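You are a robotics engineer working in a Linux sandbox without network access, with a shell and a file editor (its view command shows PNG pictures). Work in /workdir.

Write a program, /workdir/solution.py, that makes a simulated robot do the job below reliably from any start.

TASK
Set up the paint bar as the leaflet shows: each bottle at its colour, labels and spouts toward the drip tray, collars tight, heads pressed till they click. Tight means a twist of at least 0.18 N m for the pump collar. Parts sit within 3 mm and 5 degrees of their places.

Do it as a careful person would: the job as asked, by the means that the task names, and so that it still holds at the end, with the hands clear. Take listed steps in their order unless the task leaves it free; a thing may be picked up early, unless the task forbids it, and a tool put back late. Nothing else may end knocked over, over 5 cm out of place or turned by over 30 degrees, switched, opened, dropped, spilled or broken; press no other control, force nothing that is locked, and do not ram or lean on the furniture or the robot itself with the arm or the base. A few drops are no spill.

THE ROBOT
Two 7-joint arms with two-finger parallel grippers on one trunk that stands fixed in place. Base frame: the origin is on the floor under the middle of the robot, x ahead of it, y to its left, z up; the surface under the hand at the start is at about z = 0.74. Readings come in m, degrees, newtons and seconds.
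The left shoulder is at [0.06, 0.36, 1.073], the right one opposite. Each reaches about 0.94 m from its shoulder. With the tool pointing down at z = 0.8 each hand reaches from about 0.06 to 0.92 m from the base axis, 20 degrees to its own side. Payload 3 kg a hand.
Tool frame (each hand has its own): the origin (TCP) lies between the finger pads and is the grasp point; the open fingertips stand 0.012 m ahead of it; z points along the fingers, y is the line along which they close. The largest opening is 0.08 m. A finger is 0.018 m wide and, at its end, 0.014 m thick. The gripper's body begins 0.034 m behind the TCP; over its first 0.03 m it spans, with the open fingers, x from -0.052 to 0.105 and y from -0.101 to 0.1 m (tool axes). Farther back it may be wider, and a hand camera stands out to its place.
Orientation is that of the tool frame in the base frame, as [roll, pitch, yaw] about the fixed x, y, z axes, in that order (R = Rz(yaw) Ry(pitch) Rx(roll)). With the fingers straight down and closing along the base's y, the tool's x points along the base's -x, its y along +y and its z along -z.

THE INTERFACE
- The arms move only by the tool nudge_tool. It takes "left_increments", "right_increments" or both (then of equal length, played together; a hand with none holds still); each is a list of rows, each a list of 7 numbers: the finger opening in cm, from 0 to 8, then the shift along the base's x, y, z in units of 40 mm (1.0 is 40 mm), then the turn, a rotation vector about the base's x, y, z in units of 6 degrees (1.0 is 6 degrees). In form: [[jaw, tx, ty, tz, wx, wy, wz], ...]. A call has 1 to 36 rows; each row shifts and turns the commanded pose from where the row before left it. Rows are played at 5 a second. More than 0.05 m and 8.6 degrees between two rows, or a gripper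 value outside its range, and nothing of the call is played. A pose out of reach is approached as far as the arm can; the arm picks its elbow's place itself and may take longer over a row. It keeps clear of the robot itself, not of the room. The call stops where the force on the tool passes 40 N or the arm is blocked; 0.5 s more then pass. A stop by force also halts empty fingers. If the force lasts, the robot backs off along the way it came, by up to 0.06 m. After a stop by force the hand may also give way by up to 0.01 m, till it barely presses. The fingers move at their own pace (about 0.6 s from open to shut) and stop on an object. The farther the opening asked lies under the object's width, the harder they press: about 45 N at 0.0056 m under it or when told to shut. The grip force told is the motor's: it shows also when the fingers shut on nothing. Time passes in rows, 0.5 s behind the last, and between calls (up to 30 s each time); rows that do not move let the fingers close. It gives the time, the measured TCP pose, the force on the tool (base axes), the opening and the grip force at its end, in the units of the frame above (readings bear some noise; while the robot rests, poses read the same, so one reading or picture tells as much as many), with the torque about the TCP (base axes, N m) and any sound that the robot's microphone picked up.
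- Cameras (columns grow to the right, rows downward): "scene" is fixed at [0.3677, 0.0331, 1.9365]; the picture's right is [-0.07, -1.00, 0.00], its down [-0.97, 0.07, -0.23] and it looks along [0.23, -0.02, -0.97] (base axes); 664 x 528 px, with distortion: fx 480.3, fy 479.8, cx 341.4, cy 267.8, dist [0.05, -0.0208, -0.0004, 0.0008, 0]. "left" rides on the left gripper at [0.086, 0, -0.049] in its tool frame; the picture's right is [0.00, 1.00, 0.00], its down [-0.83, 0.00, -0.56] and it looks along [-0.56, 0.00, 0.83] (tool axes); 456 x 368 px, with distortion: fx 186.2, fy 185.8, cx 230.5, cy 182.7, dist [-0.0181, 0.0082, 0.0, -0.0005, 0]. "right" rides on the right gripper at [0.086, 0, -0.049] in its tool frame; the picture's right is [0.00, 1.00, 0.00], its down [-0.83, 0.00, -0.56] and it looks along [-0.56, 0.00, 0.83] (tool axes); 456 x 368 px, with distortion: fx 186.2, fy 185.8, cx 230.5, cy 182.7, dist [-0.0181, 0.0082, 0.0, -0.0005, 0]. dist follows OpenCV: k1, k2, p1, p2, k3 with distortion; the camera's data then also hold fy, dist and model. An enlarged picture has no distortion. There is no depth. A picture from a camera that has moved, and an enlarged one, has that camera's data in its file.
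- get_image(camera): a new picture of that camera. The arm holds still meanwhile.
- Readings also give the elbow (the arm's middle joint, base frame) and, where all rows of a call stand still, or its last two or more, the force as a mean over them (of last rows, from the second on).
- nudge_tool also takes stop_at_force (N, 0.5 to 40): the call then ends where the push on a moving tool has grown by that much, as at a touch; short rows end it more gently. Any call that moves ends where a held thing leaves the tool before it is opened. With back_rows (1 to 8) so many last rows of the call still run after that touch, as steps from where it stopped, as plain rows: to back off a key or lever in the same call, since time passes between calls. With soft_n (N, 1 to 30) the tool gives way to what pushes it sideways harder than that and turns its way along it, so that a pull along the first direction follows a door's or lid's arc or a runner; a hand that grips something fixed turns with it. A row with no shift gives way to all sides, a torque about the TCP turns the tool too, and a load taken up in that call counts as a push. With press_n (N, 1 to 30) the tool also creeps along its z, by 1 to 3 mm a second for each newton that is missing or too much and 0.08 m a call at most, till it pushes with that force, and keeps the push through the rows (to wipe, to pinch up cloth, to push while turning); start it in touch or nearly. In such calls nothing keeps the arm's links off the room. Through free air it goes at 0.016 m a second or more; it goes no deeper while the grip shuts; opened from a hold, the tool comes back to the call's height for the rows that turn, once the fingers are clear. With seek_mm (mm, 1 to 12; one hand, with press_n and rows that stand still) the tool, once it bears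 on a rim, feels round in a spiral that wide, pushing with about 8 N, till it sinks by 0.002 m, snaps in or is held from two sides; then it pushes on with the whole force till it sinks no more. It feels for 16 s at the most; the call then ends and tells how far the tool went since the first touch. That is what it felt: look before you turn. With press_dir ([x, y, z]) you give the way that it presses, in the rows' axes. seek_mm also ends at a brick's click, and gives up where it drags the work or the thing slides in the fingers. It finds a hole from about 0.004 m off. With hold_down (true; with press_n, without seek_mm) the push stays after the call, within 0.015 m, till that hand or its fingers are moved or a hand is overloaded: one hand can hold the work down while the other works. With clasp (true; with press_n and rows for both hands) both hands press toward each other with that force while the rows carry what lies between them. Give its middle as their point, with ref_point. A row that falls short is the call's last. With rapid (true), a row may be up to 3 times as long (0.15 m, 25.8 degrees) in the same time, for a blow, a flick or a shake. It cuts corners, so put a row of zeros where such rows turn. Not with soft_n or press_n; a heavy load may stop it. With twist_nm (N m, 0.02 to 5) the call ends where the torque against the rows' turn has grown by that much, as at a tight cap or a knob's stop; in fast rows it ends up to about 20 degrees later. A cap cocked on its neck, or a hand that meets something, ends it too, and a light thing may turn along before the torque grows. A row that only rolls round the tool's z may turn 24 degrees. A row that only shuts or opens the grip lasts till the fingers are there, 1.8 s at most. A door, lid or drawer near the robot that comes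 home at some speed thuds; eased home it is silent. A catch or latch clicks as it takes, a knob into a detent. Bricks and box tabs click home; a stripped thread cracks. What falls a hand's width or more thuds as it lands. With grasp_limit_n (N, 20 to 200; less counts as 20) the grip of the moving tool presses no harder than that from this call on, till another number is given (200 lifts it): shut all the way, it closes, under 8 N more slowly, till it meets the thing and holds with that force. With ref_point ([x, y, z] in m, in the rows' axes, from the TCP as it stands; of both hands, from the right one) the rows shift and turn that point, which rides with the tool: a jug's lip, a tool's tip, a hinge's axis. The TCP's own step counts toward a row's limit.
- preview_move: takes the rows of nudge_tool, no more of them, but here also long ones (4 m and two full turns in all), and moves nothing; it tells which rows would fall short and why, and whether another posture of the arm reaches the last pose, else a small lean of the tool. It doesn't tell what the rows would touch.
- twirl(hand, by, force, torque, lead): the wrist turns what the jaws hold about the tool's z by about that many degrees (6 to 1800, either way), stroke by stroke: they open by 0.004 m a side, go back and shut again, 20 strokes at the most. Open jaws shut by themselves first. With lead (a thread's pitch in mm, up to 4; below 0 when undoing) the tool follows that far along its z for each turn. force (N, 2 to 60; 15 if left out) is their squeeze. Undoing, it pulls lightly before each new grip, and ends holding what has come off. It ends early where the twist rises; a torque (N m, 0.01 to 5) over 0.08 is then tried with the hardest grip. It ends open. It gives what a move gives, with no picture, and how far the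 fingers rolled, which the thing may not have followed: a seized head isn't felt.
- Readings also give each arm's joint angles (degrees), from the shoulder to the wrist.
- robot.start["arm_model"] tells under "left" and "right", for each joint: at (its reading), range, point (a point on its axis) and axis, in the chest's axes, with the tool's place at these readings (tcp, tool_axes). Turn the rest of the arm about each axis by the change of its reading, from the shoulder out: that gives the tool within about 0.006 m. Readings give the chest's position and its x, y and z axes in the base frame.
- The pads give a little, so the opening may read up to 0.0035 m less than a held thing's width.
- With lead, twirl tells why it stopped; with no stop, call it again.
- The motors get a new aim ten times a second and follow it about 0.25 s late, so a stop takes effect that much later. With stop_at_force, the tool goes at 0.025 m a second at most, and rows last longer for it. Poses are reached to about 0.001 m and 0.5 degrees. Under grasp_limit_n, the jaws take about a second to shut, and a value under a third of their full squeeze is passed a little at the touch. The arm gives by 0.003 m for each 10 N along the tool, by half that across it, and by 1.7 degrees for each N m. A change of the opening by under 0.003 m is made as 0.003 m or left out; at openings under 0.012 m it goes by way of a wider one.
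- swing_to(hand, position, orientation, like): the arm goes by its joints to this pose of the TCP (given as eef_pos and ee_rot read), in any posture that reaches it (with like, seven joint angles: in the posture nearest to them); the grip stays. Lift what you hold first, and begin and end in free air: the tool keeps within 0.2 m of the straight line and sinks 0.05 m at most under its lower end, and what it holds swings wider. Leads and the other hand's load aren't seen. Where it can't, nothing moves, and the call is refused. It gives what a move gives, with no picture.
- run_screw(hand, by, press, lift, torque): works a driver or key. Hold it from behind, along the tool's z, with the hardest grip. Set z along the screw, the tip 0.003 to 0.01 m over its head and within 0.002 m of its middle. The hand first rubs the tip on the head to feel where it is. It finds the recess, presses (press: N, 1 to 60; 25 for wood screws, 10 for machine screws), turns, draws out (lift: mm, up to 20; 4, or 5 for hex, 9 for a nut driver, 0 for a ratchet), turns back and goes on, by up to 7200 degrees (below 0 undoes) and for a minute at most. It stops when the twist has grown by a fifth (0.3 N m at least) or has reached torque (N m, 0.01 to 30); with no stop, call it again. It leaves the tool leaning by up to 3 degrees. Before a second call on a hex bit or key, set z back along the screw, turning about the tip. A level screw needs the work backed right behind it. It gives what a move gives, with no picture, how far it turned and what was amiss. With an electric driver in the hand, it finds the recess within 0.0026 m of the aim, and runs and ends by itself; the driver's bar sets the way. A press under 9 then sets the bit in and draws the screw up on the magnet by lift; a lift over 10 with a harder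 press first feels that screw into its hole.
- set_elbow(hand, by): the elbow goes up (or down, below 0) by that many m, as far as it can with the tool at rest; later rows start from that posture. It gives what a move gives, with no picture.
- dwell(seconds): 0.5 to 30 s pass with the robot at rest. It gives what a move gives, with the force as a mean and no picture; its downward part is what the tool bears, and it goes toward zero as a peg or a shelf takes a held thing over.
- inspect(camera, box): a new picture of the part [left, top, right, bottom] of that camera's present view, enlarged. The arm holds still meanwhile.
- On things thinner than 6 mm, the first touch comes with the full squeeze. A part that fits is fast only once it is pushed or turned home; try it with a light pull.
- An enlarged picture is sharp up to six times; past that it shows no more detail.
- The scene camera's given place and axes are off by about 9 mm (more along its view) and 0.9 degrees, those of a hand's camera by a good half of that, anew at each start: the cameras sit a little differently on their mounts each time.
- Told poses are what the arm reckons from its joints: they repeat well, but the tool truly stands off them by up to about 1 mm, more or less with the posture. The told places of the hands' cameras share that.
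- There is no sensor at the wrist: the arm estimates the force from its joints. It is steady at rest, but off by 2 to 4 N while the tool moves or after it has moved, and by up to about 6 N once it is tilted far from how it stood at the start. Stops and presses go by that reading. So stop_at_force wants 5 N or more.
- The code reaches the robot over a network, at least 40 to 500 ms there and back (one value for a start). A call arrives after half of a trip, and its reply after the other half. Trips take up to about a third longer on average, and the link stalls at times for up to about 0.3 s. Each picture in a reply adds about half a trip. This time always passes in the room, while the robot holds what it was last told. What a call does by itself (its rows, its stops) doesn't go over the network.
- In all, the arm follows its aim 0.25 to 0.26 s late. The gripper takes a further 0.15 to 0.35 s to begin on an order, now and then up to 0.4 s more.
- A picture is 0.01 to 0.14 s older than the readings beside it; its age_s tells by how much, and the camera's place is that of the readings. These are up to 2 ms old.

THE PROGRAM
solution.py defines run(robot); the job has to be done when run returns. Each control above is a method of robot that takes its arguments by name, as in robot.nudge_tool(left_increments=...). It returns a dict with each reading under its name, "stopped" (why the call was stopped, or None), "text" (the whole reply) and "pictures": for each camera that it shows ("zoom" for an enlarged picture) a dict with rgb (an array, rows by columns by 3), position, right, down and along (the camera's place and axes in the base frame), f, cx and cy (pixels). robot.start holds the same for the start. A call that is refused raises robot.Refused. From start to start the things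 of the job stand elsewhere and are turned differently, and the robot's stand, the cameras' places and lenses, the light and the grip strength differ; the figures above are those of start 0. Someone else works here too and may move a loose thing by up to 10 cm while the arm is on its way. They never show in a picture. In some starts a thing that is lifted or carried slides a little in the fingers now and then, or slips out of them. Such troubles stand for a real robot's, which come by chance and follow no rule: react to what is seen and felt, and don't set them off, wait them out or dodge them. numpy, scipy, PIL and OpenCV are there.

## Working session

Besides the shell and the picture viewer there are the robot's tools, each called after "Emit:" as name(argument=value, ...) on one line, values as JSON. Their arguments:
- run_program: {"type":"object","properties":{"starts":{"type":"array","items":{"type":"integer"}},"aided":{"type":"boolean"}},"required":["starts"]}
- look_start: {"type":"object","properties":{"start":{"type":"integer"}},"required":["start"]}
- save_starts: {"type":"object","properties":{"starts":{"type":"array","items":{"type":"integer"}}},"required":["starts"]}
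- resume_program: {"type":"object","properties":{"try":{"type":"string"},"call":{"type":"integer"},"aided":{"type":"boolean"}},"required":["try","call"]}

Start 0 reads:
t: 0.0
left_eef_pos: [0.6026, 0.1764, 0.9993]
left_ee_rot: [-180.0, 0.1, -179.9]
left_wrist_force: [0.0, 0.0, 0.0]
left_ft_torque: [0.0, 0.0, 0.0]
left_width: 0.08
left_gripper_force: 0.0
left_joint angles: [11.9, 8.7, 7.0, 118.6, -1.3, 52.7, 19.6]
left_elbow: [0.184, 0.324, 1.3731]
right_eef_pos: [0.5496, -0.4103, 1.0074]
right_ee_rot: [-180.0, 0.1, -179.9]
right_wrist_force: [0.0, 0.0, 0.0]
right_ft_torque: [0.0, 0.0, 0.0]
right_width: 0.08
right_gripper_force: 0.1
right_joint angles: [-7.1, -5.0, 1.2, 134.4, 0.1, 50.4, -6.1]
right_elbow: [0.115, -0.365, 1.3951]
chest position: [-0.0001, 0.0, 1.0731]
chest axes: [[1.0, 0.0004, 0.0], [-0.0004, 1.0, 0.0], [0.0, 0.0, 1.0]]
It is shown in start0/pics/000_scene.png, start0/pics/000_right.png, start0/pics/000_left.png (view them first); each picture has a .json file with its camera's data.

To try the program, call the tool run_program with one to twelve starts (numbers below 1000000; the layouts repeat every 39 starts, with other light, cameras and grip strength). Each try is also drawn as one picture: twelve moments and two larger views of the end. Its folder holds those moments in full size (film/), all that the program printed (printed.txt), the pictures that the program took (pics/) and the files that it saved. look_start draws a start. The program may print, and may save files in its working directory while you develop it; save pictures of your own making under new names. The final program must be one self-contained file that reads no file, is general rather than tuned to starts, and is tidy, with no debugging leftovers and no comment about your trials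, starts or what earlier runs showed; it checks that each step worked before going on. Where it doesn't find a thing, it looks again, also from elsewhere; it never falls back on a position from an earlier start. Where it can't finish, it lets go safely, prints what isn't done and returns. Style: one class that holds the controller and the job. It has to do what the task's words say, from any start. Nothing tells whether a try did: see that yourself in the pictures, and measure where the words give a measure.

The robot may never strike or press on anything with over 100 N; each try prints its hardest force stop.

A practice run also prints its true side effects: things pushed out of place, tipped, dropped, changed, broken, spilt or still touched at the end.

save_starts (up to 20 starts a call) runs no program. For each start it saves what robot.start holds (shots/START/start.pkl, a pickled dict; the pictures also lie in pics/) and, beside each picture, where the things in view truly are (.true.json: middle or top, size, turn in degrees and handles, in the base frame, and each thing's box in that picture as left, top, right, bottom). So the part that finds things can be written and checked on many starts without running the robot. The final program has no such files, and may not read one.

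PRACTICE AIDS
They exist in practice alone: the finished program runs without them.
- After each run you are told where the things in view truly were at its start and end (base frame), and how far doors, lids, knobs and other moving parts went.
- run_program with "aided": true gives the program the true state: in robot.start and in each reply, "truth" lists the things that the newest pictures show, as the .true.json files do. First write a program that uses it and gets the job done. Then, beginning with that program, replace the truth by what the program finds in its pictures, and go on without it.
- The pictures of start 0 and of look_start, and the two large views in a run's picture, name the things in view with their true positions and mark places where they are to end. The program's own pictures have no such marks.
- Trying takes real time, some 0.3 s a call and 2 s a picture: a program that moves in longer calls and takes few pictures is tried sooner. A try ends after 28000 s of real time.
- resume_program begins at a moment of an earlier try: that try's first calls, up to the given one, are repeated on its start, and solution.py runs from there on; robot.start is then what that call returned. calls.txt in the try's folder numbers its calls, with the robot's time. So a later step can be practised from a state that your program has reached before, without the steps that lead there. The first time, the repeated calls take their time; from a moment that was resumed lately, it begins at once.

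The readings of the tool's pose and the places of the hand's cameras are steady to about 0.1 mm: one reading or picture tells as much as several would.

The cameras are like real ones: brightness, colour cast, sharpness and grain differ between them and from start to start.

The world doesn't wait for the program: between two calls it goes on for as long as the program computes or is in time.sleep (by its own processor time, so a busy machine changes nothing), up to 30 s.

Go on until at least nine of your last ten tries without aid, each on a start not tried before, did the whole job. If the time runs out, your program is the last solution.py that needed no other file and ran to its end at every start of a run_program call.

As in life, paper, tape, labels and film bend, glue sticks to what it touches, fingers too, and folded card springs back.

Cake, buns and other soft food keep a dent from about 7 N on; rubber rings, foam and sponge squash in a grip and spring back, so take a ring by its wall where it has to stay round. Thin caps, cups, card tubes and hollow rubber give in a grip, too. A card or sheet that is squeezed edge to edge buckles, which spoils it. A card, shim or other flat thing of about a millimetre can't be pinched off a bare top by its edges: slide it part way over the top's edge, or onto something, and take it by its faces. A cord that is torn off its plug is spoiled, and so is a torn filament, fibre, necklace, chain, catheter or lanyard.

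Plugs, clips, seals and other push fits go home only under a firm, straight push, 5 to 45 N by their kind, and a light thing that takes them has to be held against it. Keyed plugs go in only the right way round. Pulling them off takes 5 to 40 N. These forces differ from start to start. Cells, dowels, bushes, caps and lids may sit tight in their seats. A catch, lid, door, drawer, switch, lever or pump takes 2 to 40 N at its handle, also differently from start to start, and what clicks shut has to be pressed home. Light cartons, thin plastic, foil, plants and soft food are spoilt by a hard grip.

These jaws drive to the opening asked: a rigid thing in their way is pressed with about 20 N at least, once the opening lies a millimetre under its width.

```bash
cd /workdir; ls -laR . | head -50; nproc; free -g; python3 -c "import cv2, scipy, numpy; print(cv2.__version__, scipy.__version__, numpy.__version__)"; cat start0/pics/*.json
```

```text
.:
total 16
drwxr-xr-x  4 agent agent 4096 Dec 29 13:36 .
drwxr-xr-x 22 root  root  4096 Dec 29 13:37 ..
drwxr-xr-x  2 agent agent 4096 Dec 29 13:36 pics
drwxr-xr-x  3 agent agent 4096 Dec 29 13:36 start0

./pics:
total 8
drwxr-xr-x 2 agent agent 4096 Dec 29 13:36 .
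drwxr-xr-x 4 agent agent 4096 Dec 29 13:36 ..

./start0:
total 12
drwxr-xr-x 3 agent agent 4096 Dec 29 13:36 .
drwxr-xr-x 4 agent agent 4096 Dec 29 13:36 ..
drwxr-xr-x 2 agent agent 4096 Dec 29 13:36 pics

./start0/pics:
total 1004
drwxr-xr-x 2 agent agent   4096 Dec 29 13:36 .
drwxr-xr-x 3 agent agent   4096 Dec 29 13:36 ..
-rw-r--r-- 1 agent agent    271 Jan  1  1970 000_left.json
-rw-r--r-- 1 agent agent 235691 Jan  1  1970 000_left.png
-rw-r--r-- 1 agent agent    271 Jan  1  1970 000_right.json
-rw-r--r-- 1 agent agent 229055 Jan  1  1970 000_right.png
-rw-r--r-- 1 agent agent    275 Jan  1  1970 000_scene.json
-rw-r--r-- 1 agent agent 539725 Jan  1  1970 000_scene.png
2
               total        used        free      shared  buff/cache   available
Mem:               3           0           3           0           0           3
Swap:              0           0           0
4.12.0 1.16.1 2.3.5
{"position": [0.5166, 0.1758, 1.0478], "right": [-0.0016, 1.0, -0.0017], "down": [0.8258, 0.0023, 0.564], "along": [0.564, -0.0005, -0.8258], "f": 186.2, "cx": 230.5, "cy": 182.7, "fy": 185.8, "dist": [-0.0181, 0.0082, 0.0, -0.0005, 0], "model": "radial", "age_s": 0.046}{"position": [0.4641, -0.4098, 1.056], "right": [-0.0028, 1.0, -0.0012], "down": [0.8252, 0.003, 0.5649], "along": [0.5649, 0.0006, -0.8252], "f": 186.2, "cx": 230.5, "cy": 182.7, "fy": 185.8, "dist": [-0.0181, 0.0082, 0.0, -0.0005, 0], "model": "radial", "age_s": 0.041}{"position": [0.3677, 0.0331, 1.9365], "right": [-0.0672, -0.9977, 0.0], "down": [-0.971, 0.0654, -0.2301], "along": [0.2295, -0.0155, -0.9732], "f": 480.3, "cx": 341.4, "cy": 267.8, "fy": 479.8, "dist": [0.05, -0.0208, -0.0004, 0.0008, 0], "model": "radial", "age_s": 0.078}
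```

View /workdir/start0/pics/000_scene.png

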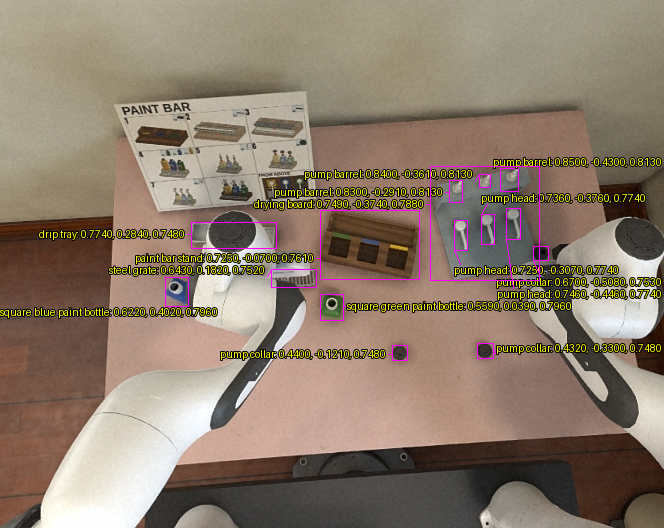

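View /workdir/start0/pics/000_left.png

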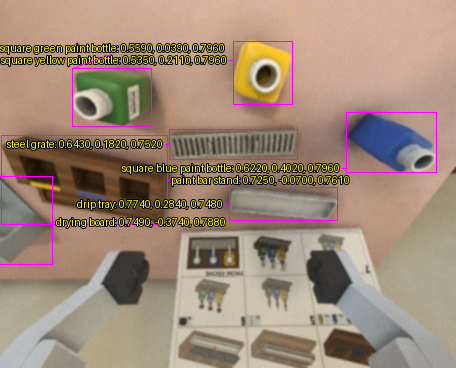

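View /workdir/start0/pics/000_right.png

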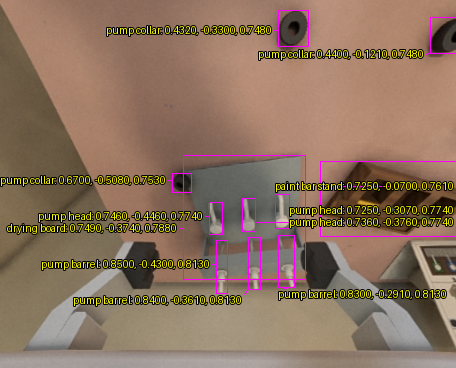

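```bash
cd /workdir; cat > solution.py <<'E'
import pickle
def run(robot):
    s=robot.start
    print({k:v for k,v in s.items() if k not in('pictures',)})
    for box in ([105,80,325,220],[110,90,215,160],[200,90,320,160],[115,135,220,215],[200,135,320,215],[310,195,430,290],[425,160,555,290]):
        r=robot.inspect(camera='scene',box=box)
        print(r['text'])
        print({k:(v if k!='rgb' else v.shape) for k,v in r['pictures']['zoom'].items()})
E
```

```text
(no output)
```

Emit:
run_program(starts=[0], aided=true)

```text
start 0: the program ran to its end; ended at 1 s after 7 calls; force stops 0; side effects: none; picture: runs/001_start0/film.png
truly, at the start (base frame, m): paint bar stand middle [0.725, -0.07, 0.761], turned 74.0 degrees; square yellow paint bottle middle [0.535, 0.211, 0.796], turned 75.0 degrees; pump barrel middle [0.83, -0.291, 0.813], turned -81.0 degrees; square blue paint bottle middle [0.622, 0.402, 0.796], turned -117.0 degrees; pump barrel middle [0.84, -0.361, 0.813], turned -81.0 degrees; square green paint bottle middle [0.559, 0.039, 0.796], turned 166.0 degrees; pump barrel middle [0.85, -0.43, 0.813], turned -81.0 degrees; drip tray middle [0.774, 0.284, 0.748], turned 82.0 degrees; steel grate middle [0.643, 0.182, 0.752], turned -88.0 degrees; pump collar middle [0.44, -0.121, 0.748], turned -161.0 degrees; pump head middle [0.725, -0.307, 0.774], turned -81.0 degrees; pump collar middle [0.432, -0.33, 0.748], turned 13.0 degrees; pump head middle [0.736, -0.376, 0.774], turned -81.0 degrees; pump collar middle [0.67, -0.508, 0.753], turned -158.0 degrees; pump head middle [0.746, -0.446, 0.774], turned -81.0 degrees; drying board middle [0.749, -0.374, 0.788], turned -81.0 degrees
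truly, at the end (base frame, m): paint bar stand middle [0.725, -0.07, 0.761], turned 74.0 degrees; square yellow paint bottle middle [0.535, 0.211, 0.796], turned 75.0 degrees; pump barrel middle [0.83, -0.291, 0.813], turned -81.0 degrees; square blue paint bottle middle [0.622, 0.402, 0.796], turned -117.0 degrees; pump barrel middle [0.84, -0.361, 0.813], turned -81.0 degrees; square green paint bottle middle [0.559, 0.039, 0.796], turned 166.0 degrees; pump barrel middle [0.85, -0.43, 0.813], turned -81.0 degrees; drip tray middle [0.774, 0.284, 0.748], turned 82.0 degrees; steel grate middle [0.643, 0.182, 0.752], turned -88.0 degrees; pump collar middle [0.44, -0.121, 0.748], turned -161.0 degrees; pump head middle [0.725, -0.307, 0.774], turned -81.0 degrees; pump collar middle [0.432, -0.33, 0.748], turned 13.0 degrees; pump head middle [0.736, -0.376, 0.774], turned -81.0 degrees; pump collar middle [0.67, -0.508, 0.753], turned -158.0 degrees; pump head middle [0.746, -0.446, 0.774], turned -81.0 degrees; drying board middle [0.749, -0.374, 0.788], turned -81.0 degrees
], 'axis': [[0.0, 0.0, 1.0], [0.1232, 0.9924, 0.0], [-0.0857, 0.0106, 0.9963], [0.1029, 0.9947, -0.0018], [0.7675, -0.0805, -0.6359], [0.1045, 0.9945, 0.0001], [0.0022, -0.0001, -1.0]], 'slides': [False, False, False, False, False, False, False], 'tcp': [0.5496, -0.4105, -0.0654], 'tool_axes': [[-1.0, -0.0014, -0.0022], [-0.0014, 1.0, -0.0001], [0.0022, -0.0001, -1.0]]}}}
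3.05 times; it has an f, cx and cy of its own
{'position': array([0.3677, 0.0331, 1.9365]), 'right': array([-0.0672, -0.9977,  0.    ]), 'down': array([-0.971 ,  0.0654, -0.2301]), 'along': array([ 0.2295, -0.0155, -0.9732]), 'f': 1464.6, 'cx': 713.6, 'cy': 618.2, 'age_s': 0.072, 'rgb': (524, 664, 3)}
6.42 times; it has an f, cx and cy of its own
{'position': array([0.3677, 0.0331, 1.9365]), 'right': array([-0.0672, -0.9977,  0.    ]), 'down': array([-0.971 ,  0.0654, -0.2301]), 'along': array([ 0.2295, -0.0155, -0.9732]), 'f': 3081.2, 'cx': 1467.7, 'cy': 1169.3, 'age_s': 0.069, 'rgb': (524, 664, 3)}
5.57 times; it has an f, cx and cy of its own
{'position': array([0.3677, 0.0331, 1.9365]), 'right': array([-0.0672, -0.9977,  0.    ]), 'down': array([-0.971 ,  0.0654, -0.2301]), 'along': array([ 0.2295, -0.0155, -0.9732]), 'f': 2674.4, 'cx': 782.6, 'cy': 1052.5, 'age_s': 0.056, 'rgb': (524, 664, 3)}
6.41 times; it has an f, cx and cy of its own
{'position': array([0.3677, 0.0331, 1.9365]), 'right': array([-0.0672, -0.9977,  0.    ]), 'down': array([-0.971 ,  0.0654, -0.2301]), 'along': array([ 0.2295, -0.0155, -0.9732]), 'f': 3078.8, 'cx': 1437.6, 'cy': 852.7, 'age_s': 0.11, 'rgb': (524, 664, 3)}
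5.56 times; it has an f, cx and cy of its own
{'position': array([0.3677, 0.0331, 1.9365]), 'right': array([-0.0672, -0.9977,  0.    ]), 'down': array([-0.971 ,  0.0654, -0.2301]), 'along': array([ 0.2295, -0.0155, -0.9732]), 'f': 2669.0, 'cx': 782.3, 'cy': 775.8, 'age_s': 0.087, 'rgb': (524, 664, 3)}
5.51 times; it has an f, cx and cy of its own
{'position': array([0.3677, 0.0331, 1.9365]), 'right': array([-0.0672, -0.9977,  0.    ]), 'down': array([-0.971 ,  0.0654, -0.2301]), 'along': array([ 0.2295, -0.0155, -0.9732]), 'f': 2648.4, 'cx': 174.8, 'cy': 401.0, 'age_s': 0.065, 'rgb': (524, 664, 3)}
4.04 times; it has an f, cx and cy of its own
{'position': array([0.3677, 0.0331, 1.9365]), 'right': array([-0.0672, -0.9977,  0.    ]), 'down': array([-0.971 ,  0.0654, -0.2301]), 'along': array([ 0.2295, -0.0155, -0.9732]), 'f': 1939.3, 'cx': -263.1, 'cy': 433.8, 'age_s': 0.118, 'rgb': (524, 664, 3)}
```

Emit:
save_starts(starts=[0,1,2,3,4,5,6,7,8,9,10,11,12,13,14,15,16,17,18,19])

```text
shots/0: start.pkl, pics/000_scene.true.json, pics/000_right.true.json, pics/000_left.true.json
shots/1: start.pkl, pics/000_scene.true.json, pics/000_right.true.json, pics/000_left.true.json
shots/2: start.pkl, pics/000_scene.true.json, pics/000_right.true.json, pics/000_left.true.json
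shots/3: start.pkl, pics/000_scene.true.json, pics/000_right.true.json, pics/000_left.true.json
shots/4: start.pkl, pics/000_scene.true.json, pics/000_right.true.json, pics/000_left.true.json
shots/5: start.pkl, pics/000_scene.true.json, pics/000_right.true.json, pics/000_left.true.json
shots/6: start.pkl, pics/000_scene.true.json, pics/000_right.true.json, pics/000_left.true.json
shots/7: start.pkl, pics/000_scene.true.json, pics/000_right.true.json, pics/000_left.true.json
shots/8: start.pkl, pics/000_scene.true.json, pics/000_right.true.json, pics/000_left.true.json
shots/9: start.pkl, pics/000_scene.true.json, pics/000_right.true.json, pics/000_left.true.json
shots/10: start.pkl, pics/000_scene.true.json, pics/000_right.true.json, pics/000_left.true.json
shots/11: start.pkl, pics/000_scene.true.json, pics/000_right.true.json, pics/000_left.true.json
shots/12: start.pkl, pics/000_scene.true.json, pics/000_right.true.json, pics/000_left.true.json
shots/13: start.pkl, pics/000_scene.true.json, pics/000_right.true.json, pics/000_left.true.json
shots/14: start.pkl, pics/000_scene.true.json, pics/000_right.true.json, pics/000_left.true.json
shots/15: start.pkl, pics/000_scene.true.json, pics/000_right.true.json, pics/000_left.true.json
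shots/16: start.pkl, pics/000_scene.true.json, pics/000_right.true.json, pics/000_left.true.json
shots/17: start.pkl, pics/000_scene.true.json, pics/000_right.true.json, pics/000_left.true.json
shots/18: start.pkl, pics/000_scene.true.json, pics/000_right.true.json, pics/000_left.true.json
shots/19: start.pkl, pics/000_scene.true.json, pics/000_right.true.json, pics/000_left.true.json
```

```bash
cd /workdir; ls -R runs/001_start0 | head -60; cat runs/001_start0/printed.txt | head -c 9000; echo; cat shots/0/pics/000_scene.true.json
```

```text
runs/001_start0:
calls.txt
film
film.png
pics
printed.txt
solution.py

runs/001_start0/film:
00_0s.png
01_0s.png
02_0s.png
03_0s.png
04_0s.png
05_0s.png
06_1s.png
07_1s.png
08_1s.png
09_1s.png
10_1s.png
11_1s.png

runs/001_start0/pics:
000_left.json
000_left.png
000_right.json
000_right.png
000_scene.json
000_scene.png
001_zoom.json
001_zoom.png
002_zoom.json
002_zoom.png
003_zoom.json
003_zoom.png
004_zoom.json
004_zoom.png
005_zoom.json
005_zoom.png
006_zoom.json
006_zoom.png
007_zoom.json
007_zoom.png
{'stopped': None, 'text': 't: 0.0\nleft_eef_pos: [0.6026, 0.1764, 0.9993]\nleft_ee_rot: [-180.0, 0.1, -179.9]\nleft_wrist_force: [0.0, 0.0, 0.0]\nleft_ft_torque: [0.0, 0.0, 0.0]\nleft_width: 0.08\nleft_gripper_force: 0.0\nleft_joint angles: [11.9, 8.7, 7.0, 118.6, -1.3, 52.7, 19.6]\nleft_elbow: [0.184, 0.324, 1.3731]\nright_eef_pos: [0.5496, -0.4103, 1.0074]\nright_ee_rot: [-180.0, 0.1, -179.9]\nright_wrist_force: [0.0, 0.0, 0.0]\nright_ft_torque: [0.0, 0.0, 0.0]\nright_width: 0.08\nright_gripper_force: 0.1\nright_joint angles: [-7.1, -5.0, 1.2, 134.4, 0.1, 50.4, -6.1]\nright_elbow: [0.115, -0.365, 1.3951]\nchest position: [-0.0001, 0.0, 1.0731]\nchest axes: [[1.0, 0.0004, 0.0], [-0.0004, 1.0, 0.0], [0.0, 0.0, 1.0]]', 't': 0.0, 'left_eef_pos':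 [0.6026, 0.1764, 0.9993], 'left_ee_rot': [-180.0, 0.1, -179.9], 'left_wrist_force': [0.0, 0.0, 0.0], 'left_ft_torque': [0.0, 0.0, 0.0], 'left_width': 0.08, 'left_gripper_force': 0.0, 'left_joint angles': [11.9, 8.7, 7.0, 118.6, -1.3, 52.7, 19.6], 'left_elbow': [0.184, 0.324, 1.3731], 'right_eef_pos': [0.5496, -0.4103, 1.0074], 'right_ee_rot': [-180.0, 0.1, -179.9], 'right_wrist_force': [0.0, 0.0, 0.0], 'right_ft_torque': [0.0, 0.0, 0.0], 'right_width': 0.08, 'right_gripper_force': 0.1, 'right_joint angles': [-7.1, -5.0, 1.2, 134.4, 0.1, 50.4, -6.1], 'right_elbow': [0.115, -0.365, 1.3951], 'chest position': [-0.0001, 0.0, 1.0731], 'chest axes': [[1.0, 0.0004, 0.0], [-0.0004, 1.0, 0.0], [0.0, 0.0, 1.0]], 'truth': [{'name': 'paint bar stand', 'centre': [0.725, -0.07, 0.761], 'size': [0.236, 0.14, 0.042], 'yaw': 74.0, 'tilt': 0, 'foot_top_z': [0.74, 0.782]}, {'name': 'square yellow paint bottle', 'centre': [0.535, 0.211, 0.796], 'size': [0.048, 0.048, 0.112], 'yaw': 75.0, 'tilt': 0, 'foot_top_z': [0.74, 0.852]}, {'name': 'pump barrel', 'centre': [0.83, -0.291, 0.813], 'size': [0.025, 0.025, 0.125], 'yaw': -81.0, 'tilt': 0, 'foot_top_z': [0.751, 0.876]}, {'name': 'square blue paint bottle', 'centre': [0.622, 0.402, 0.796], 'size': [0.048, 0.048, 0.112], 'yaw': -117.0, 'tilt': 0, 'foot_top_z': [0.74, 0.852]}, {'name': 'pump barrel', 'centre': [0.84, -0.361, 0.813], 'size': [0.025, 0.025, 0.125], 'yaw': -81.0, 'tilt': 0, 'foot_top_z': [0.751, 0.876]}, {'name': 'square green paint bottle', 'centre': [0.559, 0.039, 0.796], 'size': [0.048, 0.048, 0.112], 'yaw': 166.0, 'tilt': 0, 'foot_top_z': [0.74, 0.852]}, {'name': 'pump barrel', 'centre': [0.85, -0.43, 0.813], 'size': [0.025, 0.025, 0.125], 'yaw': -81.0, 'tilt': 0, 'foot_top_z': [0.751, 0.876]}, {'name': 'drip tray', 'centre':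 [0.774, 0.284, 0.748], 'size': [0.216, 0.052, 0.016], 'yaw': 82.0, 'tilt': 0, 'foot_top_z': [0.74, 0.756]}, {'name': 'steel grate', 'centre': [0.643, 0.182, 0.752], 'size': [0.206, 0.042, 0.025], 'yaw': -88.0, 'tilt': 0, 'foot_top_z': [0.74, 0.765]}, {'name': 'pump collar', 'centre': [0.44, -0.121, 0.748], 'size': [0.035, 0.035, 0.017], 'yaw': -161.0, 'tilt': 0, 'foot_top_z': [0.74, 0.757]}, {'name': 'pump head', 'centre': [0.725, -0.307, 0.774], 'size': [0.027, 0.077, 0.028], 'yaw': -81.0, 'tilt': 1, 'foot_top_z': [0.759, 0.788]}, {'name': 'pump collar', 'centre': [0.432, -0.33, 0.748], 'size': [0.035, 0.035, 0.017], 'yaw': 13.0, 'tilt': 0, 'foot_top_z': [0.74, 0.757]}, {'name': 'pump head', 'centre': [0.736, -0.376, 0.774], 'size': [0.027, 0.077, 0.028], 'yaw': -81.0, 'tilt': 1, 'foot_top_z': [0.759, 0.788]}, {'name': 'pump collar', 'centre': [0.67, -0.508, 0.753], 'size': [0.035, 0.035, 0.017], 'yaw': -158.0, 'tilt': 18, 'foot_top_z': [0.739, 0.768]}, {'name': 'pump head', 'centre': [0.746, -0.446, 0.774], 'size': [0.027, 0.077, 0.028], 'yaw': -81.0, 'tilt': 1, 'foot_top_z': [0.759, 0.788]}, {'name': 'drying board', 'centre': [0.749, -0.374, 0.788], 'size': [0.23, 0.235, 0.096], 'yaw': -81.0, 'tilt': 0, 'foot_top_z': [0.74, 0.836]}], 'arm_model': {'left': {'at': [11.94, 8.69, 6.96, 118.62, -1.3, 52.67, 19.64], 'range': [[-164.0, 164.0], [-99.0, 99.0], [-164.0, 164.0], [6.0, 174.0], [-164.0, 164.0], [-33.0, 179.0], [-209.0, 119.0]], 'point': [[0.06, 0.36, 0.0], [0.06, 0.36, 0.0], [0.1067, 0.3501, 0.3124], [0.1838, 0.3236, 0.3], [0.5194, 0.206, 0.1333], [0.5194, 0.206, 0.1333], [0.6025, 0.1764, 0.0264]], 'axis': [[0.0, 0.0, -1.0], [0.2069, 0.9784, 0.0], [-0.1478, 0.0312, -0.9885], [0.3225, 0.9464, -0.0183], [-0.7499, 0.2673, 0.6052], [0.3355, 0.942, -0.0003], [-0.0014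, 0.0008, 1.0]], 'slides': [False, False, False, False, False, False, False], 'tcp': [0.6026, 0.1763, -0.0736], 'tool_axes': [[-1.0, -0.0006, -0.0014], [-0.0006, 1.0, -0.0008], [0.0014, -0.0008, -1.0]]}, 'right': {'at': [-7.08, -4.96, 1.17, 134.45, 0.14, 50.39, -6.08], 'range': [[-164.0, 164.0], [-99.0, 99.0], [-164.0, 164.0], [6.0, 174.0], [-164.0, 164.0], [-33.0, 179.0], [-209.0, 119.0]], 'point': [[0.06, -0.36, 0.0], [0.06, -0.36, 0.0], [0.0329, -0.3566, 0.3148], [0.1147, -0.3651, 0.3219], [0.4616, -0.4013, 0.1414], [0.4616, -0.4013, 0.1414], [0.5493, -0.4105, 0.0346]], 'axis': [[0.0, 0.0, 1.0], [0.1232, 0.9924, 0.0], [-0.0857, 0.0106, 0.9963], [0.1029, 0.9947, -0.0018], [0.7675, -0.0805, -0.6359], [0.1045, 0.9945, 0.0001], [0.0022, -0.0001, -1.0]], 'slides': [False, False, False, False, False, False, False], 'tcp': [0.5496, -0.4105, -0.0654], 'tool_axes': [[-1.0, -0.0014, -0.0022], [-0.0014, 1.0, -0.0001], [0.0022, -0.0001, -1.0]]}}}
3.05 times; it has an f, cx and cy of its own
{'position': array([0.3677, 0.0331, 1.9365]), 'right': array([-0.0672, -0.9977,  0.    ]), 'down': array([-0.971 ,  0.0654, -0.2301]), 'along': array([ 0.2295, -0.0155, -0.9732]), 'f': 1464.6, 'cx': 713.6, 'cy': 618.2, 'age_s': 0.072, 'rgb': (524, 664, 3)}
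6.42 times; it has an f, cx and cy of its own
{'position': array([0.3677, 0.0331, 1.9365]), 'right': array([-0.0672, -0.9977,  0.    ]), 'down': array([-0.971 ,  0.0654, -0.2301]), 'along': array([ 0.2295, -0.0155, -0.9732]), 'f': 3081.2, 'cx': 1467.7, 'cy': 1169.3, 'age_s': 0.069, 'rgb': (524, 664, 3)}
5.57 times; it has an f, cx and cy of its own
{'position': array([0.3677, 0.0331, 1.9365]), 'right': array([-0.0672, -0.9977,  0.    ]), 'down': array([-0.971 ,  0.0654, -0.2301]), 'along': array([ 0.2295, -0.0155, -0.9732]), 'f': 2674.4, 'cx': 782.6, 'cy': 1052.5, 'age_s': 0.056, 'rgb': (524, 664, 3)}
6.41 times; it has an f, cx and cy of its own
{'position': array([0.3677, 0.0331, 1.9365]), 'right': array([-0.0672, -0.9977,  0.    ]), 'down': array([-0.971 ,  0.0654, -0.2301]), 'along': array([ 0.2295, -0.0155, -0.9732]), 'f': 3078.8, 'cx': 1437.6, 'cy': 852.7, 'age_s': 0.11, 'rgb': (524, 664, 3)}
5.56 times; it has an f, cx and cy of its own
{'position': array([0.3677, 0.0331, 1.9365]), 'right': array([-0.0672, -0.9977,  0.    ]), 'down': array([-0.971 ,  0.0654, -0.2301]), 'along': array([ 0.2295, -0.0155, -0.9732]), 'f': 2669.0, 'cx': 782.3, 'cy': 775.8, 'age_s': 0.087, 'rgb': (524, 664, 3)}
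5.51 times; it has an f, cx and cy of its own
{'position': array([0.3677, 0.0331, 1.9365]), 'right': array([-0.0672, -0.9977,  0.    ]), 'down': array([-0.971 ,  0.0654, -0.2301]), 'along': array([ 0.2295, -0.0155, -0.9732]), 'f': 2648.4, 'cx': 174.8, 'cy': 401.0, 'age_s': 0.065, 'rgb': (524, 664, 3)}
4.04 times; it has an f, cx and cy of its own
{'position': array([0.3677, 0.0331, 1.9365]), 'right': array([-0.0672, -0.9977,  0.    ]), 'down': array([-0.971 ,  0.0654, -0.2301]), 'along': array([ 0.2295, -0.0155, -0.9732]), 'f': 1939.3, 'cx': -263.1, 'cy': 433.8, 'age_s': 0.118, 'rgb': (524, 664, 3)}

{"time_s": 0.0, "things": [{"name": "paint bar stand", "centre": [0.725, -0.07, 0.761], "size": [0.236, 0.14, 0.042], "yaw": 74.0, "tilt": 0, "foot_top_z": [0.74, 0.782], "box": [320, 210, 419, 279]}, {"name": "square yellow paint bottle", "centre": [0.535, 0.211, 0.796], "size": [0.048, 0.048, 0.112], "yaw": 75.0, "tilt": 0, "foot_top_z": [0.74, 0.852]}, {"name": "pump barrel", "centre": [0.83, -0.291, 0.813], "size": [0.025, 0.025, 0.125], "yaw": -81.0, "tilt": 0, "foot_top_z": [0.751, 0.876], "box": [449, 180, 462, 202]}, {"name": "square blue paint bottle", "centre": [0.622, 0.402, 0.796], "size": [0.048, 0.048, 0.112], "yaw": -117.0, "tilt": 0, "foot_top_z": [0.74, 0.852], "box": [165, 277, 188, 306]}, {"name": "pump barrel", "centre": [0.84, -0.361, 0.813], "size": [0.025, 0.025, 0.125], "yaw": -81.0, "tilt": 0, "foot_top_z": [0.751, 0.876], "box": [479, 174, 490, 187]}, {"name": "square green paint bottle", "centre": [0.559, 0.039, 0.796], "size": [0.048, 0.048, 0.112], "yaw": 166.0, "tilt": 0, "foot_top_z": [0.74, 0.852], "box": [320, 294, 343, 320]}, {"name": "pump barrel", "centre": [0.85, -0.43, 0.813], "size": [0.025, 0.025, 0.125], "yaw": -81.0, "tilt": 0, "foot_top_z":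 [0.751, 0.876], "box": [500, 168, 518, 191]}, {"name": "drip tray", "centre": [0.774, 0.284, 0.748], "size": [0.216, 0.052, 0.016], "yaw": 82.0, "tilt": 0, "foot_top_z": [0.74, 0.756], "box": [191, 222, 276, 248]}, {"name": "steel grate", "centre": [0.643, 0.182, 0.752], "size": [0.206, 0.042, 0.025], "yaw": -88.0, "tilt": 0, "foot_top_z": [0.74, 0.765], "box": [271, 269, 316, 287]}, {"name": "pump collar", "centre": [0.44, -0.121, 0.748], "size": [0.035, 0.035, 0.017], "yaw": -161.0, "tilt": 0, "foot_top_z": [0.74, 0.757], "box": [392, 345, 407, 360]}, {"name": "pump head", "centre": [0.725, -0.307, 0.774], "size": [0.027, 0.077, 0.028], "yaw": -81.0, "tilt": 1, "foot_top_z": [0.759, 0.788], "box": [454, 220, 467, 250]}, {"name": "pump collar", "centre": [0.432, -0.33, 0.748], "size": [0.035, 0.035, 0.017], "yaw": 13.0, "tilt": 0, "foot_top_z": [0.74, 0.757], "box": [477, 343, 493, 358]}, {"name": "pump head", "centre": [0.736, -0.376, 0.774], "size": [0.027, 0.077, 0.028], "yaw": -81.0, "tilt": 1, "foot_top_z": [0.759, 0.788], "box": [481, 214, 494, 244]}, {"name": "pump collar", "centre": [0.67, -0.508, 0.753], "size": [0.035, 0.035, 0.017], "yaw": -158.0, "tilt": 18, "foot_top_z": [0.739, 0.768], "box": [533, 246, 548, 260]}, {"name": "pump head", "centre": [0.746, -0.446, 0.774], "size": [0.027, 0.077, 0.028], "yaw": -81.0, "tilt": 1, "foot_top_z": [0.759, 0.788], "box": [506, 208, 520, 239]}, {"name": "drying board", "centre": [0.749, -0.374, 0.788], "size": [0.23, 0.235, 0.096], "yaw": -81.0, "tilt": 0, "foot_top_z": [0.74, 0.836], "box": [430, 166, 539, 280]}]}
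```

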